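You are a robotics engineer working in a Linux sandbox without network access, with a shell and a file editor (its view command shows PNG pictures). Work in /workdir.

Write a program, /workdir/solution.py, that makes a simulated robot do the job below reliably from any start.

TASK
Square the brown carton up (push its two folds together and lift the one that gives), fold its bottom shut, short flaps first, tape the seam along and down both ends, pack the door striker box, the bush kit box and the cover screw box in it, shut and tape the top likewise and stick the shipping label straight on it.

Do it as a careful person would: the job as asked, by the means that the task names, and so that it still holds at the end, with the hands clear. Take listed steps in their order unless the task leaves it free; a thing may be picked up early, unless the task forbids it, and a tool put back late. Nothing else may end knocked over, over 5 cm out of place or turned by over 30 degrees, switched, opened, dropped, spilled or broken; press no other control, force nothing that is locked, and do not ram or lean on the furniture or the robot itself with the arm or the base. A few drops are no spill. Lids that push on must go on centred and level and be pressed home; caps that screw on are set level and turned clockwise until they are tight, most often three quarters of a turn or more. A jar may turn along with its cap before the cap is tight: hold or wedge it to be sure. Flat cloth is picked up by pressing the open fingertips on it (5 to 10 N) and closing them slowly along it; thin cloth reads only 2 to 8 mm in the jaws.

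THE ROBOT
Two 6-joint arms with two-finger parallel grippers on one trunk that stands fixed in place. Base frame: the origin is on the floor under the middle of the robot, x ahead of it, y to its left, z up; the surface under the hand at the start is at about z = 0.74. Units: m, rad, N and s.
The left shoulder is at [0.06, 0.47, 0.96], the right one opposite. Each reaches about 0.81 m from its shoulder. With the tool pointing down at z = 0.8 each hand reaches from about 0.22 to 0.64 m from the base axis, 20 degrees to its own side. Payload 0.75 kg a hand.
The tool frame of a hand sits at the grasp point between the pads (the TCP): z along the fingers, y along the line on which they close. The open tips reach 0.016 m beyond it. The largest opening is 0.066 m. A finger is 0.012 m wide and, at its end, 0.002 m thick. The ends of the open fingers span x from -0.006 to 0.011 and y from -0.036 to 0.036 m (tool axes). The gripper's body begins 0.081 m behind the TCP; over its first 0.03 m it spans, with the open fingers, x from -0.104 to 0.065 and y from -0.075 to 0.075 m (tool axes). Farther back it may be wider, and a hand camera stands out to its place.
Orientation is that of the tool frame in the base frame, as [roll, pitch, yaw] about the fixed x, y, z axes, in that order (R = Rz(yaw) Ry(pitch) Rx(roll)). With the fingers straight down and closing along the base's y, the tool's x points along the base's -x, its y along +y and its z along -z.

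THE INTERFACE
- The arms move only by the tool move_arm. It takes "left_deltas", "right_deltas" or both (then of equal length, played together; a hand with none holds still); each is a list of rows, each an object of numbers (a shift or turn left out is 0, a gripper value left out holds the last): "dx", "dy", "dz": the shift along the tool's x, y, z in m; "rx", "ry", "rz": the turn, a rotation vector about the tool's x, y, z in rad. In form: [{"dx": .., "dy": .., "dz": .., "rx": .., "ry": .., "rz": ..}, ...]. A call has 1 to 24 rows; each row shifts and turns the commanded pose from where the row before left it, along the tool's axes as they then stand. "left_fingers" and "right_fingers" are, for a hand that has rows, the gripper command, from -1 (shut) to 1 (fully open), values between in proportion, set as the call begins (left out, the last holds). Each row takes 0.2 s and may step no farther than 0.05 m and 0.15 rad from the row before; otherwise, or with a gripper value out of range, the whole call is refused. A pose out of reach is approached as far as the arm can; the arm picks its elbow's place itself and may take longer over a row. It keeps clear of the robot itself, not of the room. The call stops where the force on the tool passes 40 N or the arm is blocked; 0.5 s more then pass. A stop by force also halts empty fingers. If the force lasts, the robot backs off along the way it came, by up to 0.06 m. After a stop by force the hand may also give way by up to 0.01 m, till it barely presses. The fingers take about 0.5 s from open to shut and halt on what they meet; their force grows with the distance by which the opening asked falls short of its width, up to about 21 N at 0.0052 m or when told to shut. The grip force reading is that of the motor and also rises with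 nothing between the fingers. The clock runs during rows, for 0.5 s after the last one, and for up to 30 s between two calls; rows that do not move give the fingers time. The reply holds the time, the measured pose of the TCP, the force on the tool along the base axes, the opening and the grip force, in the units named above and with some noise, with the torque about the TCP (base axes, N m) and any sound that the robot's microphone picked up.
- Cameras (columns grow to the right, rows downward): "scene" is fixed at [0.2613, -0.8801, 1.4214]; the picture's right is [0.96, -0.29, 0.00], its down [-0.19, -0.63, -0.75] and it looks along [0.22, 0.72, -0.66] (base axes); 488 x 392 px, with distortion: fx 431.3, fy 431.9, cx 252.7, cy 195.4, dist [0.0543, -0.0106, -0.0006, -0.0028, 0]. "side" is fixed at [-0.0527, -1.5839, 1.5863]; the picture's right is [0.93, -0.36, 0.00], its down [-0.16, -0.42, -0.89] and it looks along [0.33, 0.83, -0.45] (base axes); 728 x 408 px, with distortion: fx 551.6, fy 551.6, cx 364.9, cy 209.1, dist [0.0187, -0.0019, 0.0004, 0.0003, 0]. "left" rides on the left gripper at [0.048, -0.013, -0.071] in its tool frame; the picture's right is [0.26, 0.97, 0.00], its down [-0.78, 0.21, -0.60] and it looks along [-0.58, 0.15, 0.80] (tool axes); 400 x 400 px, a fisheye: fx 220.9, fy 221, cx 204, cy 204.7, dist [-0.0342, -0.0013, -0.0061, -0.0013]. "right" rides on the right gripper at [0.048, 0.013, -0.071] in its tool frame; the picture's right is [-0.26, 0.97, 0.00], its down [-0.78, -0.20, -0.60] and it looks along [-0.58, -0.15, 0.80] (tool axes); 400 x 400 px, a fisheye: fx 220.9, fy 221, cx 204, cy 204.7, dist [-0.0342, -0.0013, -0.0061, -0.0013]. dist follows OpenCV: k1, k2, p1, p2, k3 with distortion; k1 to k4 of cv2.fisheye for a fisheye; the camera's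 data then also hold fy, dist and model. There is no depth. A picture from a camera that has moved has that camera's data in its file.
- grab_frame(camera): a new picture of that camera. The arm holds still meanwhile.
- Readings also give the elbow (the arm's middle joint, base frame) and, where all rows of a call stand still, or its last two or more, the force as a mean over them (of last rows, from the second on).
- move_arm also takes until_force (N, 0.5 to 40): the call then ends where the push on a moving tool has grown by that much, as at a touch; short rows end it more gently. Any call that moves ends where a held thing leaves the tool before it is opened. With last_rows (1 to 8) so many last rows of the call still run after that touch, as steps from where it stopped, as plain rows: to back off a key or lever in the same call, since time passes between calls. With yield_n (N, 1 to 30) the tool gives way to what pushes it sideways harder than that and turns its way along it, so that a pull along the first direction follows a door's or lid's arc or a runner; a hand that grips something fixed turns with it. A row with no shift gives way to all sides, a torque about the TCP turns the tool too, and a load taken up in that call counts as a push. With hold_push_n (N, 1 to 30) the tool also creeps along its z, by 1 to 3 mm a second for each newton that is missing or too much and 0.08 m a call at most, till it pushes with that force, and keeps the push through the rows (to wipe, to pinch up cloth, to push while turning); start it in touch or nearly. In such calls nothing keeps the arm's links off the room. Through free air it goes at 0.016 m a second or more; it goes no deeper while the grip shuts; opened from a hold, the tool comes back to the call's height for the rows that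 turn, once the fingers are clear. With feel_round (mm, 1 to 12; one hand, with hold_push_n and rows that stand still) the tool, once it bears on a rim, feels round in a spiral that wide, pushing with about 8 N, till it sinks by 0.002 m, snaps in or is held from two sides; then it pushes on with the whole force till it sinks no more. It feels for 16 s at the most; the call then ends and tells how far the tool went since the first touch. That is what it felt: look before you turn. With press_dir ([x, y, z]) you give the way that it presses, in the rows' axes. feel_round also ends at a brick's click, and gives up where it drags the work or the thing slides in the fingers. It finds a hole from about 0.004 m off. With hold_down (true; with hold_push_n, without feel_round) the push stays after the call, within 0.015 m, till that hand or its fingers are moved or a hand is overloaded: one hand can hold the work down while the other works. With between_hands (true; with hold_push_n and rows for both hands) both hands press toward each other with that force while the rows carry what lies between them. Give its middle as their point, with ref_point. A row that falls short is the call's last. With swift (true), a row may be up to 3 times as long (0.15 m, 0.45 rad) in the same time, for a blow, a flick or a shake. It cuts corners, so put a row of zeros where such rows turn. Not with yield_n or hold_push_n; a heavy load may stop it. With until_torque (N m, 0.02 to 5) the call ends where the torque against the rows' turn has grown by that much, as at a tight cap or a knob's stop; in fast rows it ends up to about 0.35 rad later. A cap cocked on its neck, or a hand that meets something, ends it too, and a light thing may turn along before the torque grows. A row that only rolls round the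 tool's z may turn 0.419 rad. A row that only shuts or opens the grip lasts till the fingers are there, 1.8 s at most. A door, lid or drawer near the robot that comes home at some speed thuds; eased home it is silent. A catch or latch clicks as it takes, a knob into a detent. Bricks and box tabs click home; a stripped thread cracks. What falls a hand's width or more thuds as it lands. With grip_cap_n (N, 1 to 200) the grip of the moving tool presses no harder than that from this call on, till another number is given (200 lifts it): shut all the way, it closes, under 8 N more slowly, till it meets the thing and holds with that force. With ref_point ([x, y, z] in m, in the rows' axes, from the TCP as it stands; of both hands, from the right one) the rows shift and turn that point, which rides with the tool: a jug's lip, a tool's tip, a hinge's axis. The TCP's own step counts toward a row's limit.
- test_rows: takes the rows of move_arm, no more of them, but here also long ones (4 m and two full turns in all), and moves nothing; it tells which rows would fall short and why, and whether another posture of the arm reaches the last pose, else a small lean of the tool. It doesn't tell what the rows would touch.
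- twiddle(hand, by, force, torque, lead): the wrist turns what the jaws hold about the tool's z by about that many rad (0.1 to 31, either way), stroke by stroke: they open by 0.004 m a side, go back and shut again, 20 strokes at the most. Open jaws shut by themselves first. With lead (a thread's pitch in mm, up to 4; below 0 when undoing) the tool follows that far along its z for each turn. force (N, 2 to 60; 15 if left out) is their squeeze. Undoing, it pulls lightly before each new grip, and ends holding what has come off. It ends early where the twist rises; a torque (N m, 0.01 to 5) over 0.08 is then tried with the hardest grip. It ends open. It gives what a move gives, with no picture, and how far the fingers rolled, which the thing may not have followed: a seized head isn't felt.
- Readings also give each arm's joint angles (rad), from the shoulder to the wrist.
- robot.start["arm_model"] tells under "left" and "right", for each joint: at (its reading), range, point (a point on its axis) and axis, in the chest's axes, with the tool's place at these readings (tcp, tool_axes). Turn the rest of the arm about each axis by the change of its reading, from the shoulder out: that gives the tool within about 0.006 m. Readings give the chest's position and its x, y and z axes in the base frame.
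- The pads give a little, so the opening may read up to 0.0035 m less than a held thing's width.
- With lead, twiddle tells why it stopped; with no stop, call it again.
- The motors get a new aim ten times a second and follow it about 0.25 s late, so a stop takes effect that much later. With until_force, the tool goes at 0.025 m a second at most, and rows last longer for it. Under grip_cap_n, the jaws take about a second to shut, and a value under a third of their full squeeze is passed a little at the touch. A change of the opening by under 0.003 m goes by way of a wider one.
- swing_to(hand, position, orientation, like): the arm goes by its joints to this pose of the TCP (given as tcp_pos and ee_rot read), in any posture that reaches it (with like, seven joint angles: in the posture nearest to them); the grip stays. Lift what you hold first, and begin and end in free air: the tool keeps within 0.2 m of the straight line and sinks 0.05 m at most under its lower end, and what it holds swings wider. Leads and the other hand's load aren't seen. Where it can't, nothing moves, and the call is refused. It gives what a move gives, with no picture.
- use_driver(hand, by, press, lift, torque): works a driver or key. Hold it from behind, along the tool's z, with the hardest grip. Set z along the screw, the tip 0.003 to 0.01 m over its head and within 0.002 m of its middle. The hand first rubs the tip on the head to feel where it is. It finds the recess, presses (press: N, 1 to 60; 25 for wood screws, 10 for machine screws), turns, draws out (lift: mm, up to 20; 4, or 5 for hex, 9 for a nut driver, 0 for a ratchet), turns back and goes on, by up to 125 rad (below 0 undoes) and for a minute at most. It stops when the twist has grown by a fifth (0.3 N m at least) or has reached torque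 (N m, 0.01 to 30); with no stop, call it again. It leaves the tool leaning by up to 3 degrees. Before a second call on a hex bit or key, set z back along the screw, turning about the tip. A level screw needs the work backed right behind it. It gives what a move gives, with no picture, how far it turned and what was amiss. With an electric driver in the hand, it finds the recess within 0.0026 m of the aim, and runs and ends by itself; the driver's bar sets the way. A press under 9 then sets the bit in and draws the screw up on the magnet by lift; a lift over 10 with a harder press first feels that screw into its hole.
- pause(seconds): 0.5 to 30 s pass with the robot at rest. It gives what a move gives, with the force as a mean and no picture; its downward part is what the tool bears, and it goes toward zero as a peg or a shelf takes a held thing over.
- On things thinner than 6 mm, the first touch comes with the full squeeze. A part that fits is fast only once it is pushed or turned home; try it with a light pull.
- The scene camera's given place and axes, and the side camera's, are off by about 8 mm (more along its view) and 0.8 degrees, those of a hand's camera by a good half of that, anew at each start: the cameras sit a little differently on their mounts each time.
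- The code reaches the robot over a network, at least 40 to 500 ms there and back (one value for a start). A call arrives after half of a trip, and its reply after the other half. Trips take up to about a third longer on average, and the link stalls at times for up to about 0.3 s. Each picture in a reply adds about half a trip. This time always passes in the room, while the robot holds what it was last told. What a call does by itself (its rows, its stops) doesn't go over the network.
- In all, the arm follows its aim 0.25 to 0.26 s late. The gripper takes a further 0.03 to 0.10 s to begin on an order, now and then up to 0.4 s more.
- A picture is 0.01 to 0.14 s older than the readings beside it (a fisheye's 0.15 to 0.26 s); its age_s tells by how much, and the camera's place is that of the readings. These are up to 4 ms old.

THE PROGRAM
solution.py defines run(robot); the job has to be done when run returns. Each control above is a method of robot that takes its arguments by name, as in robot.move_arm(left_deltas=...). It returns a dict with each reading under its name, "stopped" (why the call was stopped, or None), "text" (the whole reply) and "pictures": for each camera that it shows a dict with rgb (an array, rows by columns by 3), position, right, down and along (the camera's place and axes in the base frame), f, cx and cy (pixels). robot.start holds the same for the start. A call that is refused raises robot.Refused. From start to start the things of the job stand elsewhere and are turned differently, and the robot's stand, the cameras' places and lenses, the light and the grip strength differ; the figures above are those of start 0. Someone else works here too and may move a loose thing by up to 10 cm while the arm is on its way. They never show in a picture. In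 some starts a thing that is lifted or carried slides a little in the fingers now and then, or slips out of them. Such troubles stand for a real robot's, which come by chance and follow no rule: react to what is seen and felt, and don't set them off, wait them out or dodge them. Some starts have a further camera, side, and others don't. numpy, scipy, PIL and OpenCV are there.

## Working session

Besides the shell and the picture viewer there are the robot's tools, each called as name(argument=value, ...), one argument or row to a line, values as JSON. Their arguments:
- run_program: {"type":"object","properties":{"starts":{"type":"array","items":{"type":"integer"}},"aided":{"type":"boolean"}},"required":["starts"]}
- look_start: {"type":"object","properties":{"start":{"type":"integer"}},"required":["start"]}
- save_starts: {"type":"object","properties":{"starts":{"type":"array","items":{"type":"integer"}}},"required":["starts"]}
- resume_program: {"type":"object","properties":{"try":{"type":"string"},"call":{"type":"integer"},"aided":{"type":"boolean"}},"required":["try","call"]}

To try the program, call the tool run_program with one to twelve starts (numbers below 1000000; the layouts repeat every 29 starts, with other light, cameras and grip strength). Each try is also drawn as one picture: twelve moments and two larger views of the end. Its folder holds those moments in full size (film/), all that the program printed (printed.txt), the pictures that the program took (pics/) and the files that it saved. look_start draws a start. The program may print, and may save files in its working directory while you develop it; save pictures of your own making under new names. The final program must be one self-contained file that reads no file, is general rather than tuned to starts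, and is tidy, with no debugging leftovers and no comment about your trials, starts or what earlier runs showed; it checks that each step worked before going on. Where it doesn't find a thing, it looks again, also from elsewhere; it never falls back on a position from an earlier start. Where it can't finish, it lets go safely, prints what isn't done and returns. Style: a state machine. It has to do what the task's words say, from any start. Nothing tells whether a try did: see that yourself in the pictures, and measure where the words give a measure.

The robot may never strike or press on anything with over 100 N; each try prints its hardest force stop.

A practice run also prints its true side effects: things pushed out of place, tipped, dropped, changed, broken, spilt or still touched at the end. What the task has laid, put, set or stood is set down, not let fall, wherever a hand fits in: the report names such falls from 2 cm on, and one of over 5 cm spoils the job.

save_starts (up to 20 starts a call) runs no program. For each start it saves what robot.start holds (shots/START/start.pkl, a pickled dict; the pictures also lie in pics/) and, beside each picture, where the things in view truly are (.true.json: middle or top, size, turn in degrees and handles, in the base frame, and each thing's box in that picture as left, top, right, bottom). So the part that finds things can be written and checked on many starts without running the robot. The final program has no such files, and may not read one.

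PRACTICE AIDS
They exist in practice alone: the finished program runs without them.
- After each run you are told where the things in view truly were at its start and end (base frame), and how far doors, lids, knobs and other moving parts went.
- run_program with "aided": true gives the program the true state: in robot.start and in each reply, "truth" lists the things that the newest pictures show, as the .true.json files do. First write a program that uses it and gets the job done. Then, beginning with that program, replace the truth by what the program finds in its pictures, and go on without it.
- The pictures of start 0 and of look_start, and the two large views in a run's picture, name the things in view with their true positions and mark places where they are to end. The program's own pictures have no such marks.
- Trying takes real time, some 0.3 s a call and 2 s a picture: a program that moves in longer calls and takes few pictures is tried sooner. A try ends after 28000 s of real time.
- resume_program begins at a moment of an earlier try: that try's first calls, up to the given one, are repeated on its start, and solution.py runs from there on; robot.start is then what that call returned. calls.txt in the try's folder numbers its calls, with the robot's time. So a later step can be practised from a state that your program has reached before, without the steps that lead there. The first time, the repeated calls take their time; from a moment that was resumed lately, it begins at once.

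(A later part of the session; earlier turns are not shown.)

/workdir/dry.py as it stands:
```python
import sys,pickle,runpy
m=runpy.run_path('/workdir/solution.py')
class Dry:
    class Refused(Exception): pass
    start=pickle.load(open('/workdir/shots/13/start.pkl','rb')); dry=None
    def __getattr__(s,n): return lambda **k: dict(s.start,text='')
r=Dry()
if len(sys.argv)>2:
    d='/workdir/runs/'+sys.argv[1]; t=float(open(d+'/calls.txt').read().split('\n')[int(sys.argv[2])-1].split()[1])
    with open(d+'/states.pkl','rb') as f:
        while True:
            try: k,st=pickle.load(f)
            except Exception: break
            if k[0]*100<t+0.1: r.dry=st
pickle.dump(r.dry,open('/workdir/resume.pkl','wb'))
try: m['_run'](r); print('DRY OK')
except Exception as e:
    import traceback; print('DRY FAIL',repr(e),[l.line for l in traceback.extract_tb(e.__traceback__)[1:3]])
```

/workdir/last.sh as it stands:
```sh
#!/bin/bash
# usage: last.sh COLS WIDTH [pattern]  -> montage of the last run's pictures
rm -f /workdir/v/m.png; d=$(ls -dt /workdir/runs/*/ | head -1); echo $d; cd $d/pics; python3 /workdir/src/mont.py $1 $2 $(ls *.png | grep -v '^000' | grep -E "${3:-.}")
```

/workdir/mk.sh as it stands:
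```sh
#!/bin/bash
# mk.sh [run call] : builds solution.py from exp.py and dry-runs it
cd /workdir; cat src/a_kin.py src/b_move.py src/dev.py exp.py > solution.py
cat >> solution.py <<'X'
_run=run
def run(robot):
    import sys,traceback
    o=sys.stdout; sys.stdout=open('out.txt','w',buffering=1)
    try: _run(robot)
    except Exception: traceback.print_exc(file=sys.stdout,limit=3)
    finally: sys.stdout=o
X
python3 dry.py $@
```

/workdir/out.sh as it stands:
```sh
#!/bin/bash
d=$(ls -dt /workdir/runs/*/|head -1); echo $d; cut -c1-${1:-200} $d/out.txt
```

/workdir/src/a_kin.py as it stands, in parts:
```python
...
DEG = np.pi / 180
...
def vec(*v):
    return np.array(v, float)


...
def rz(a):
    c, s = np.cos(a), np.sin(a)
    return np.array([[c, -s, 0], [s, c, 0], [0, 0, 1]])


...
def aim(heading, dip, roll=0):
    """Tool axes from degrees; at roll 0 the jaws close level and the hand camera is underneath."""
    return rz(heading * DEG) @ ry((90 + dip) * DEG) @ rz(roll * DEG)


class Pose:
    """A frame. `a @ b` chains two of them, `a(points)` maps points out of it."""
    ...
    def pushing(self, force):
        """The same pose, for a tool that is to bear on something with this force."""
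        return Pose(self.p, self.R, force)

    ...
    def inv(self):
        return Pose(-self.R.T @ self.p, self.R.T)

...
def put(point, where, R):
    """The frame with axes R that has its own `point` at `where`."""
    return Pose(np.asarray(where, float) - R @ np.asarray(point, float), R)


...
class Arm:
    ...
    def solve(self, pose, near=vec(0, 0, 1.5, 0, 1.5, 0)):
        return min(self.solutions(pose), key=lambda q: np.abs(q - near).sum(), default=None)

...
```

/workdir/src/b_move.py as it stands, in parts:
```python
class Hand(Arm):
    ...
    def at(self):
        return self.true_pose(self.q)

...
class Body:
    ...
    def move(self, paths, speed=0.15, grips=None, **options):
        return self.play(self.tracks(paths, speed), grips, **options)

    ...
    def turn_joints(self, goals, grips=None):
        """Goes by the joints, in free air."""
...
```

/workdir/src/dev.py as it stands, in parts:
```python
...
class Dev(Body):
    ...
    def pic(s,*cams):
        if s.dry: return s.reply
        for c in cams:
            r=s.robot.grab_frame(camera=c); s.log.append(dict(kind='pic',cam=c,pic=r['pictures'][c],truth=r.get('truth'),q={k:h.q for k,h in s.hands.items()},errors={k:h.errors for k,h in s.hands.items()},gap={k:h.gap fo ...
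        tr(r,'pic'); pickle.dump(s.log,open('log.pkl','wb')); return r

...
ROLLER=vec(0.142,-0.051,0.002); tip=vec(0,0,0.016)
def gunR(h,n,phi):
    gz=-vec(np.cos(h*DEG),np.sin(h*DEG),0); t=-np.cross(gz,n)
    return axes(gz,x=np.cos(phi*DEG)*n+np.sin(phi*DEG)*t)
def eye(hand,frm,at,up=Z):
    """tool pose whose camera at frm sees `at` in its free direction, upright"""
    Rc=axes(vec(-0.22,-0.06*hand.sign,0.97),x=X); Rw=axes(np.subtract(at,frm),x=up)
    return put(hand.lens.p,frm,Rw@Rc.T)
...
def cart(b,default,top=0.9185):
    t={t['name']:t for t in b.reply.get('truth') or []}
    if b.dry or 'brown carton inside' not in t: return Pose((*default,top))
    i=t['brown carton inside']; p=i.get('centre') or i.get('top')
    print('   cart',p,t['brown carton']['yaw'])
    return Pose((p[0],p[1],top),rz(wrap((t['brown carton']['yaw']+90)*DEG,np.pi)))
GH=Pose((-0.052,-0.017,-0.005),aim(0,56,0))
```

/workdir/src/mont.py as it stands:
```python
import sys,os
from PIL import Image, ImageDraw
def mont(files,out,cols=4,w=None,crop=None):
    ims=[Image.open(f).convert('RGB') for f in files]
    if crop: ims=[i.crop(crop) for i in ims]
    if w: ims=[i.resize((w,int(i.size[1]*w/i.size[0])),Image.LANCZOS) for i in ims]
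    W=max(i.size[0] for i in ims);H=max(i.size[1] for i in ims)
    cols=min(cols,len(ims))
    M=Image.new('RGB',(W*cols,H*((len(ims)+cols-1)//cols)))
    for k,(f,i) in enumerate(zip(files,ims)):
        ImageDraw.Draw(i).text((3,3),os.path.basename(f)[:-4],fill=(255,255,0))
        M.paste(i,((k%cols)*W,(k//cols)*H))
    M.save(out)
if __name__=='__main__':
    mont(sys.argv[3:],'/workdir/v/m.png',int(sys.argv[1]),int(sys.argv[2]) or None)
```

resume_program(
  try="052_start13",
  call=136,
  aided=true,
)

```text
start 13: the program ran to its end; ended at 303 s after 4 calls; force stops 0; side effects: sp gun is still touched; picture: runs/053_start13/film.png
truly, at the start (base frame, m): brown carton middle [0.44, -0.125, 0.742], turned -90.0 degrees; door striker box middle [0.323, 0.072, 0.761], turned -169.0 degrees; brown carton inside top [0.395, -0.125, 0.818], turned -90.0 degrees; bush kit box middle [0.507, 0.082, 0.758], turned -10.0 degrees; cover screw box middle [0.472, 0.201, 0.755], turned -42.0 degrees; shipping label middle [0.588, 0.13, 0.815], turned -90.0 degrees; brown carton left bottom flap middle [0.355, -0.09, 0.748], turned to 0.0 degrees (shut 90.0, open 0.0); brown carton front bottom flap middle [0.351, -0.125, 0.742], turned to 0.0 degrees (shut 90.0, open 0.0); brown carton left wall middle [0.44, -0.09, 0.748], turned to 2.0 degrees (shut 90.0, open 0.0); brown carton back bottom flap middle [0.351, -0.275, 0.751], turned to 0.0 degrees (shut 90.0, open 0.0); brown carton back wall middle [0.44, -0.275, 0.751], turned to 178.0 degrees (shut 90.0, open 0.0); brown carton right bottom flap middle [0.355, -0.31, 0.744], turned to -0.0 degrees (shut 90.0, open 0.0); brown carton left top flap middle [0.525, -0.09, 0.748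], turned to 0.0 degrees (shut 90.0, open 0.0); brown carton right wall middle [0.44, -0.31, 0.744], turned to 2.0 degrees (shut 90.0, open 0.0); brown carton front top flap middle [0.529, -0.125, 0.742], turned to 0.0 degrees (shut 90.0, open 0.0); brown carton back top flap middle [0.529, -0.275, 0.751], turned to 0.0 degrees (shut 90.0, open 0.0)
truly, at the end (base frame, m): brown carton middle [0.3, -0.173, 0.866], turned -89.0 degrees; door striker box middle [0.323, 0.072, 0.761], turned -169.0 degrees; brown carton inside top [0.377, -0.172, 0.911], turned -89.0 degrees; bush kit box middle [0.507, 0.082, 0.758], turned -10.0 degrees; cover screw box middle [0.472, 0.201, 0.755], turned -42.0 degrees; shipping label middle [0.588, 0.13, 0.815], turned -90.0 degrees; red tape gun middle [0.385, -0.06, 1.108], turned -85.0 degrees; brown carton left wall middle [0.376, -0.064, 0.866], turned to 87.4 degrees (shut 90.0, open 0.0); brown carton left bottom flap middle [0.375, -0.102, 0.913], turned to 90.0 degrees (shut 90.0, open 0.0); brown carton left top flap middle [0.376, -0.064, 0.782], turned to 0.0 degrees (shut 90.0, open 0.0); brown carton back bottom flap middle [0.416, -0.178, 0.917], turned to 90.2 degrees (shut 90.0, open 0.0); label feeder middle [0.621, 0.13, 0.777], turned -90.0 degrees; brown carton back wall middle [0.454, -0.178, 0.866], turned to 92.6 degrees (shut 90.0, open 0.0); brown carton front bottom flap middle [0.339, -0.173, 0.917], turned to 90.3 degrees (shut 90.0, open 0.0); brown carton back top flap middle [0.454, -0.178, 0.778], turned to -0.0 degrees (shut 90.0, open 0.0); brown carton front top flap middle [0.301, -0.173, 0.778], turned to 0.9 degrees (shut 90.0, open 0.0)
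truly, parts that move: brown carton left bottom flap turns from 90 (shut) to 0 (open) degrees: 0 at the start, 0 to 90 on the way, 90 at the end; brown carton front bottom flap turns from 90 (shut) to 0 (open) degrees: 0 at the start, 0 to 90.3 on the way, 90.3 at the end; brown carton left wall turns from 90 (shut) to 0 (open) degrees: 2 at the start, 2 to 87.4 on the way, 87.4 at the end; brown carton back bottom flap turns from 90 (shut) to 0 (open) degrees: 0 at the start, 0 to 90.3 on the way, 90.2 at the end; brown carton back wall turns from 90 (shut) to 0 (open) degrees: 178 at the start, 92.6 to 178 on the way, 92.6 at the end; brown carton right bottom flap turns from 90 (shut) to 0 (open) degrees: -0 at the start, -0 to -0 on the way, -0 at the end; brown carton left top flap turns from 90 (shut) to 0 (open) degrees: 0 at the start, 0 to 0 on the way, 0 at the end; brown carton right wall turns from 90 (shut) to 0 (open) degrees: 2 at the start, 2 to 87.4 on the way, 87.4 at the end
```

```bash
cd /workdir; ./out.sh 260 | cut -c1-150; ./last.sh 3 500
```

```text
/workdir/runs/053_start13/
r 302.3 r4 [ 0.386 -0.039  1.165] e [ 5.  1. -7.] [-0.  1.  0.] F [ 0.  1. -7.] g21.8 
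   T pic carton [0.3, -0.173, 0.866] y-89 t90 bbf=90.2 fbf=90.3 lbf=90 lw=87.4 gun [0.385, -0.06, 1.107] y-85 t90
   T pic carton [0.3, -0.173, 0.866] y-89 t90 bbf=90.2 fbf=90.3 lbf=90 lw=87.4 gun [0.385, -0.06, 1.108] y-85 t90
/workdir/runs/053_start13/
```

View /workdir/v/m.png

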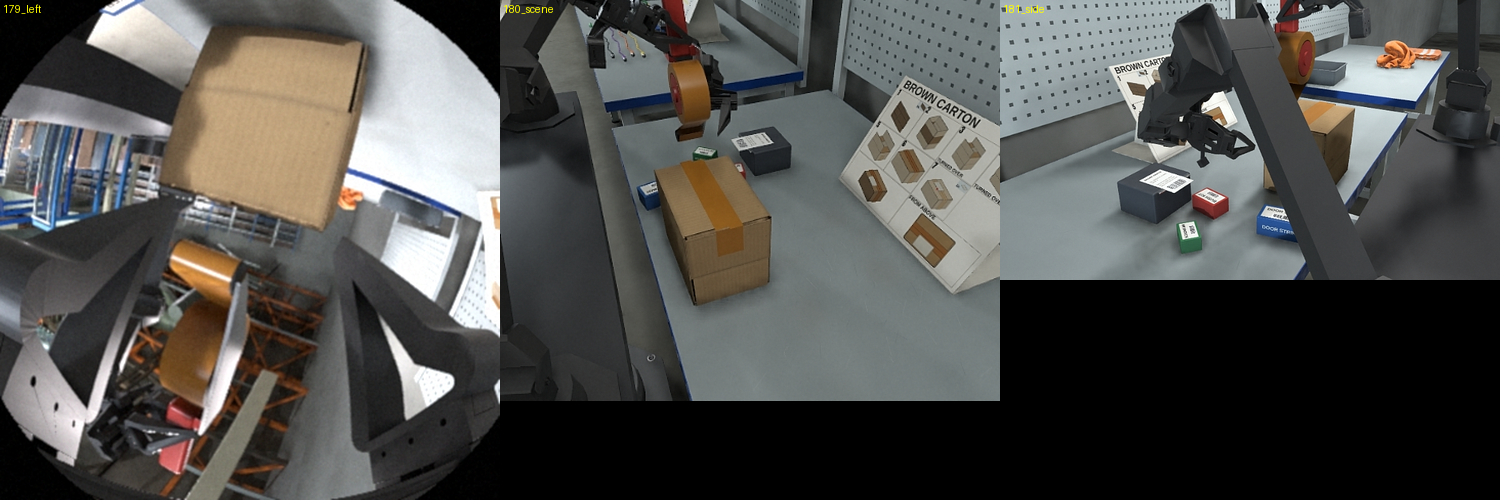

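```bash
cd /workdir; cat > exp.py <<'E'
def run(robot):
    b=Dev(robot,13); L,R=b.left,b.right
    p=L.aim(tip)
    b.move({R:R.aim+vec(0.0,0.0,0.02),L:put(tip,p+Z*0.003,aim(-91,32,0)).pushing(-12*Z)},0.05); b.move({L:L.aim+vec(-0.005,-0.10,0)},0.03)
    b.reply=dict(b.reply,truth=b.pic('scene').get('truth'))
    T=cart(b,(0.372,-0.268))-Y*0.003; T=T@Pose(R=rz(-1.2*DEG)); b.mem['T']=T
    def P(y,z,psi,f=(0,0,0)): return (T@put(ROLLER,(-0.003,y,z),gunR(0,-Z,psi))@GH).pushing(T.R@vec(*f))
    def rep(a): print('     ',a,(T.inv((R.at@GH.inv)(ROLLER))*1e3).round(1))
    def rip(): return 'rip' in b.reply['text'].split('heard')[-1] and 'heard' in b.reply['text']
    psi=0
    b.move({R:[P(-0.145,0.05,psi),P(-0.14,-0.03,psi),P(-0.125,-0.03,psi)]},0.08)
    for f in (6,8,10,12,14):
        b.move({R:P(-0.125,-0.03,psi,(0,f,0))},0.04); rep((psi,f))
        if rip(): break
    b.move({R:P(-0.125,0.0,psi,(0,5,4))},0.03); rep('edge')
    b.move({R:[P(-0.128,0.022,psi,(0,0,4)),P(-0.105,0.022,-5,(0,0,3)),P(-0.105,0.0115,-10,(0,0,-10))]},0.04); rep('top')
    b.move({R:P(0.0,0.0115,-10,(0,2,-10))},0.04); rep('mid'); b.pic('scene')
    b.move({L:L.aim.pushing((0,0,0))+Z*0.02},0.05); b.move({L:L.aim+vec(0.13,0.2,0.0)})
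    b.turn_joints({L:L.solve(eye(L,(0.55,0.17,0.92),(0.46,-0.16,0.76),-Z),L.goal)})
    def look(): b.pic('left')
    b.move({R:P(0.108,0.0115,-25,(0,2,-10))},0.04); rep('end')
    b.move({R:P(0.123,0.006,-30,(0,0,-3))},0.03); rep(0); look()
    for z,psi in ((-0.005,-38),(-0.02,-43),(-0.04,-43),(-0.06,-43),(-0.06,-30),(-0.06,-20),(-0.06,-10)):
        b.move({R:P(0.125,z,psi)},0.03); rep((z,psi)); look()
    b.move({R:[P(0.16,-0.05,-15),P(0.16,0.05,-5)]},0.05); look()
E
./mk.sh 047_start13 115 2>&1 | grep -vE '^   ' | tail -29
```

```text
r [ 0.417 -0.357  1.144] [ 0.39 -0.53  2.1  -0.28  0.55 -2.36]
l [ 0.375 -0.095  0.934] [ 0.9   0.64  1.35  1.21  0.57 -1.57]
l [ 0.37  -0.195  0.934] [ 1.01  0.98  0.7   0.83  0.65 -1.05]
r [ 0.373 -0.43   1.082] [ 0.29 -0.71  2.39 -0.48  0.54 -2.5 ]
r [ 0.373 -0.43   1.082] [ 0.29 -0.71  2.39 -0.48  0.54 -2.5 ]
r [ 0.373 -0.43   1.082] [ 0.29 -0.71  2.39 -0.48  0.54 -2.5 ]
r [ 0.373 -0.43   1.082] [ 0.29 -0.71  2.39 -0.48  0.54 -2.5 ]
r [ 0.373 -0.43   1.082] [ 0.29 -0.71  2.39 -0.48  0.54 -2.5 ]
r [ 0.373 -0.43   1.082] [ 0.29 -0.71  2.39 -0.48  0.54 -2.5 ]
r [ 0.373 -0.43   1.113] [ 0.29 -0.72  2.29 -0.41  0.63 -2.58]
r [ 0.374 -0.376  1.127] [ 0.68 -0.58  2.18 -0.83  0.93 -2.2 ]
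r [ 0.376 -0.271  1.127] [ 0.99 -0.3   1.97 -0.95  1.13 -1.93]
l [ 0.37  -0.195  0.954] [ 1.01  0.97  0.66  0.78  0.69 -0.99]
l [0.5   0.005 0.954] [ 0.59  0.69  1.17  1.12  0.88 -1.59]
l [0.535 0.079 0.918] [ 0.43  0.93  0.79  0.96  1.36 -1.64]
r [ 0.379 -0.112  1.12 ] [ 1.22  0.26  1.36 -1.02  1.48 -2.04]
r [ 0.38  -0.081  1.11 ] [ 1.25  0.41  1.19 -1.04  1.56 -2.12]
r [ 0.381 -0.053  1.087] [ 1.27  0.57  1.03 -1.09  1.64 -2.23]
r [ 0.381 -0.039  1.064] [ 1.28  0.67  0.95 -1.12  1.68 -2.28]
r [ 0.381 -0.039  1.044] [ 1.28  0.68  1.   -1.11  1.65 -2.22]
r [ 0.381 -0.039  1.024] [ 1.28  0.69  1.05 -1.11  1.63 -2.17]
r [ 0.38  -0.079  1.044] [ 1.25  0.45  1.35 -1.05  1.47 -1.95]
r [ 0.379 -0.112  1.052] [ 1.21  0.27  1.56 -1.03  1.33 -1.79]
r [ 0.379 -0.146  1.055] [ 1.17  0.11  1.76 -1.03  1.17 -1.64]
r [ 0.379 -0.128  1.165] [ 1.18  0.09  1.41 -0.92  1.33 -1.89]
DRY OK
```

resume_program(
  try="047_start13",
  call=115,
  aided=true,
)

```text
start 13: the program ran to its end; ended at 319 s after 31 calls; force stops 0; side effects: sp gun is still touched; picture: runs/054_start13/film.png
truly, at the start (base frame, m): brown carton middle [0.44, -0.125, 0.742], turned -90.0 degrees; door striker box middle [0.323, 0.072, 0.761], turned -169.0 degrees; brown carton inside top [0.395, -0.125, 0.818], turned -90.0 degrees; bush kit box middle [0.507, 0.082, 0.758], turned -10.0 degrees; cover screw box middle [0.472, 0.201, 0.755], turned -42.0 degrees; shipping label middle [0.588, 0.13, 0.815], turned -90.0 degrees; brown carton left bottom flap middle [0.355, -0.09, 0.748], turned to 0.0 degrees (shut 90.0, open 0.0); brown carton front bottom flap middle [0.351, -0.125, 0.742], turned to 0.0 degrees (shut 90.0, open 0.0); brown carton left wall middle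 [0.44, -0.09, 0.748], turned to 2.0 degrees (shut 90.0, open 0.0); brown carton back bottom flap middle [0.351, -0.275, 0.751], turned to 0.0 degrees (shut 90.0, open 0.0); brown carton back wall middle [0.44, -0.275, 0.751], turned to 178.0 degrees (shut 90.0, open 0.0); brown carton right bottom flap middle [0.355, -0.31, 0.744], turned to -0.0 degrees (shut 90.0, open 0.0); brown carton left top flap middle [0.525, -0.09, 0.748], turned to 0.0 degrees (shut 90.0, open 0.0); brown carton right wall middle [0.44, -0.31, 0.744], turned to 2.0 degrees (shut 90.0, open 0.0); brown carton front top flap middle [0.529, -0.125, 0.742], turned to 0.0 degrees (shut 90.0, open 0.0); brown carton back top flap middle [0.529, -0.275, 0.751], turned to 0.0 degrees (shut 90.0, open 0.0)
truly, at the end (base frame, m): brown carton middle [0.293, -0.225, 0.866], turned -89.0 degrees; door striker box middle [0.323, 0.072, 0.761], turned -169.0 degrees; brown carton inside top [0.369, -0.224, 0.911], turned -89.0 degrees; bush kit box middle [0.507, 0.082, 0.758], turned -10.0 degrees; cover screw box middle [0.472, 0.201, 0.755], turned -42.0 degrees; shipping label middle [0.588, 0.13, 0.815], turned -90.0 degrees; red tape gun middle [0.376, -0.052, 1.108], turned -121.0 degrees; label feeder middle [0.621, 0.13, 0.777], turned -90.0 degrees; brown carton left wall middle [0.367, -0.115, 0.866], turned to 87.4 degrees (shut 90.0, open 0.0); brown carton left bottom flap middle [0.366, -0.153, 0.913], turned to 90.0 degrees (shut 90.0, open 0.0); brown carton left top flap middle [0.367, -0.115, 0.782], turned to 0.0 degrees (shut 90.0, open 0.0); brown carton back bottom flap middle [0.408, -0.229, 0.917], turned to 90.2 degrees (shut 90.0, open 0.0); brown carton front bottom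 flap middle [0.331, -0.224, 0.917], turned to 90.3 degrees (shut 90.0, open 0.0); brown carton back wall middle [0.446, -0.228, 0.866], turned to 92.6 degrees (shut 90.0, open 0.0); brown carton back top flap middle [0.447, -0.228, 0.778], turned to -1.0 degrees (shut 90.0, open 0.0); brown carton right bottom flap middle [0.373, -0.3, 0.913], turned to 90.0 degrees (shut 90.0, open 0.0)
truly, parts that move: brown carton left bottom flap turns from 90 (shut) to 0 (open) degrees: 0 at the start, 0 to 90 on the way, 90 at the end; brown carton front bottom flap turns from 90 (shut) to 0 (open) degrees: 0 at the start, 0 to 90.3 on the way, 90.3 at the end; brown carton left wall turns from 90 (shut) to 0 (open) degrees: 2 at the start, 2 to 87.4 on the way, 87.4 at the end; brown carton back bottom flap turns from 90 (shut) to 0 (open) degrees: 0 at the start, 0 to 90.3 on the way, 90.2 at the end; brown carton back wall turns from 90 (shut) to 0 (open) degrees: 178 at the start, 92.6 to 178 on the way, 92.6 at the end; brown carton right bottom flap turns from 90 (shut) to 0 (open) degrees: -0 at the start, -0 to 90 on the way, 90 at the end; brown carton left top flap turns from 90 (shut) to 0 (open) degrees: 0 at the start, 0 to 0 on the way, 0 at the end; brown carton right wall turns from 90 (shut) to 0 (open) degrees: 2 at the start, 2 to 87.4 on the way, 87.4 at the end
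```

```bash
cd /workdir; ./out.sh 260 | cut -c1-130 | sed 's/bbf.*gun/gun/'; ./last.sh 5 320
```

```text
/workdir/runs/054_start13/
r 272.1 r2 [ 0.417 -0.357  1.144] e [ 2. -0. -2.] [ 0. -0.  0.] F [ 1.  1. -8.] g21.8 
l 272.1 r2 [ 0.375 -0.095  0.934] e [-2.  1.  2.] [-0. -0. -0.] F [ 2. -5.  6.] g65.9 
l 276.1 r9 [ 0.37  -0.195  0.934] e [1. 3. 2.] [-0. -0. -0.] F [-4.  7.  7.] g65.9 
   T pic carton [0.299, -0.172, 0.866] y-90 t90 gun [0.415, -0.356, 1.
   cart [0.375, -0.172, 0.911] -90.0
r 278.8 r14 [ 0.376 -0.334  1.082] e [ 0. -1. -5.] [0. 1. 0.] F [-2. -4. -6.] g21.8 
r 279.6 r15 [ 0.376 -0.334  1.082] e [ 0.  1. -4.] [ 0.  1. -0.] F [-2. -6. -6.] g21.8 ['heard: rip']
      (0, 6) [  -5.7 -123.4  -33.8]
r 281.3 r17 [ 0.376 -0.334  1.113] e [-0.  3.  3.] [ 1. -0.  1.] F [ 0. -2. -6.] g21.8 
      edge [  -3.7 -118.6    3.8]
r 284.3 r21 [ 0.377 -0.28   1.127] e [ 3. -1. -0.] [-0.  0.  0.] F [-2. -2.  3.] g21.8 ['heard: rip']
      top [  -0.9 -106.    11.5]
r 287.7 r27 [ 0.379 -0.175  1.127] e [ 10. -11.  -1.] [-2.  0. -1.] F [-1. -9.  4.] g22.6 ['heard: rip']
      mid [  5.8 -17.5  10.6]
   T pic carton [0.3, -0.172, 0.866] y-90 t90 gun [0.381, -0.216, 1.081] y-89 t91
l 288.9 r29 [ 0.37  -0.195  0.954] e [  5.   8. -19.] [2. 1. 1.] F [-4.  8. -9.] g65.9 ['heard: rip']
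l 291.2 r33 [0.5   0.005 0.954] e [ 1.  3. -2.] [ 0.  0. -0.] F [ 7. -5. -1.] g65.9 ['heard: rip']
l 292.6 r34 [0.535 0.079 0.918] e [0. 3. 2.] [ 0. -0.  0.] F [-8.  4.  0.] g65.9 
r 297.4 r43 [ 0.382 -0.016  1.12 ] e [ 5. -0. -2.] [-1.  0.  0.] F [-2. -8. -0.] g21.8 ['heard: rip, rip, rip']
      end [  1.4 105.7  10.1]
r 299.3 r46 [0.377 0.01  1.112] e [ 5.  2. -4.] [-0.  1.  0.] F [-2. -8. -7.] g21.8 
      0 [  0.2 123.7   2.5]
   T pic carton [0.3, -0.175, 0.866] y-89 t90 gun [0.376, -0.029, 1.069] y-89 t90
r 301.5 r50 [0.367 0.027 1.095] e [ 7. -1. -4.] [-0.  1.  0.] F [ -2. -10.  -6.] g21.8 
      (-0.005, -38) [  1.6 124.1  -8.7]
   T pic carton [0.299, -0.179, 0.866] y-89 t90 gun [0.371, -0.016, 1.057] y-83 t92
r 303.9 r54 [0.362 0.038 1.074] e [ 8. -0. -4.] [0. 1. 0.] F [-1. -4. -4.] g21.8 
      (-0.02, -43) [  1.9 124.7 -24.5]
   T pic carton [0.299, -0.179, 0.866] y-89 t90 gun [0.368, -0.007, 1.038] y-81 t92
r 306.3 r58 [0.365 0.04  1.053] e [7. 0. 9.] [ 0. -1.  1.] F [0. 7. 6.] g21.8 ['heard: snap']
      (-0.04, -43) [  7.6 125.6 -31.1]
   T pic carton [0.299, -0.179, 0.866] y-89 t90 gun [0.369, -0.005, 1.031] y-83 t92
r 308.5 r63 [0.367 0.042 1.033] e [ 7.  1. 25.] [ 1. -2.  2.] F [-1. -2. 10.] g21.8 
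      (-0.06, -43) [ 12.3 129.1 -35.6]
   T pic carton [0.296, -0.179, 0.866] y-89 t90 gun [0.37, -0.003, 1.029] y-85 t9
r 310.5 r67 [0.383 0.017 1.044] e [ 4.  1. -8.] [-1.  1.  0.] F [ 3. 15. -2.] g21.8 
      (-0.06, -30) [ -1.9 123.7 -67.5]
   T pic carton [0.296, -0.189, 0.866] y-89 t90 gun [0.377, -0.022, 1.0] y-98 t86
r 312.5 r71 [ 0.382 -0.016  1.052] e [ 4.  1. -7.] [-0.  1.  0.] F [ 3. 11. -2.] g21.8 
      (-0.06, -20) [ -2.8 124.2 -66.7]
   T pic carton [0.294, -0.204, 0.866] y-89 t90 gun [0.375, -0.049, 1.003] y-101 t8
r 314.5 r76 [ 0.382 -0.05   1.055] e [ 3.  1. -6.] [-0.  1.  0.] F [ 3. 10. -3.] g21.8 
      (-0.06, -10) [ -4.2 125.7 -65.5]
   T pic carton [0.293, -0.225, 0.866] y-89 t90 gun [0.374, -0.075, 1.002] y-111 t8
r 318.8 r82 [ 0.382 -0.032  1.165] e [ 4.  2. -8.] [-1.  1.  0.] F [-0.  4. -6.] g21.8 
   T pic carton [0.293, -0.225, 0.866] y-89 t90 gun [0.376, -0.052, 1.108] y-121 t8
/workdir/runs/054_start13/
```

View /workdir/v/m.png

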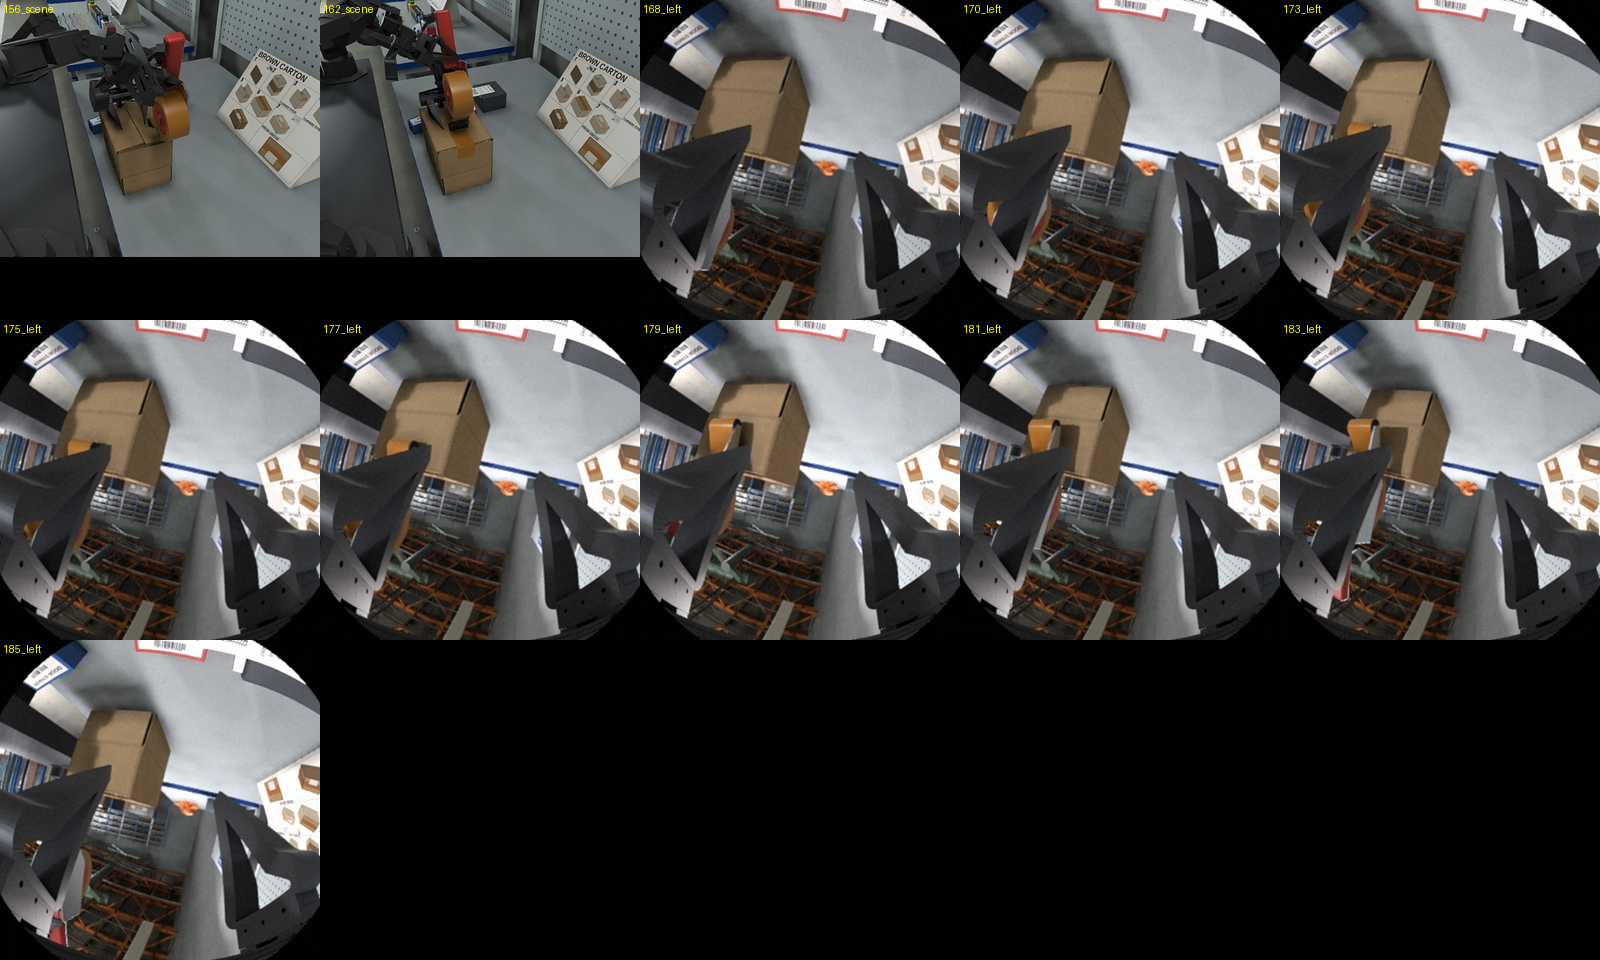

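```bash
cd /workdir; ls; ls runs | tail -20; cat mk.sh; cat out.sh; cat last.sh
```

```text
cal.pkl
dry.py
exp.py
exp_far.py
exp_tape.py
last.sh
mk.sh
out.sh
pics
resume.pkl
runs
shots
solution.py
src
start0
truth.pkl
v
035_start13
036_start13
037_start13
038_start13
039_start13
040_start13
041_start13
042_start13
043_start13
044_start13
045_start13
046_start13
047_start13
048_start13
049_start13
050_start13
051_start13
052_start13
053_start13
054_start13
#!/bin/bash
# mk.sh [run call] : builds solution.py from exp.py and dry-runs it
cd /workdir; cat src/a_kin.py src/b_move.py src/dev.py exp.py > solution.py
cat >> solution.py <<'X'
_run=run
def run(robot):
    import sys,traceback
    o=sys.stdout; sys.stdout=open('out.txt','w',buffering=1)
    try: _run(robot)
    except Exception: traceback.print_exc(file=sys.stdout,limit=3)
    finally: sys.stdout=o
X
python3 dry.py $@
#!/bin/bash
d=$(ls -dt /workdir/runs/*/|head -1); echo $d; cut -c1-${1:-200} $d/out.txt
#!/bin/bash
# usage: last.sh COLS WIDTH [pattern]  -> montage of the last run's pictures
rm -f /workdir/v/m.png; d=$(ls -dt /workdir/runs/*/ | head -1); echo $d; cd $d/pics; python3 /workdir/src/mont.py $1 $2 $(ls *.png | grep -v '^000' | grep -E "${3:-.}")
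```

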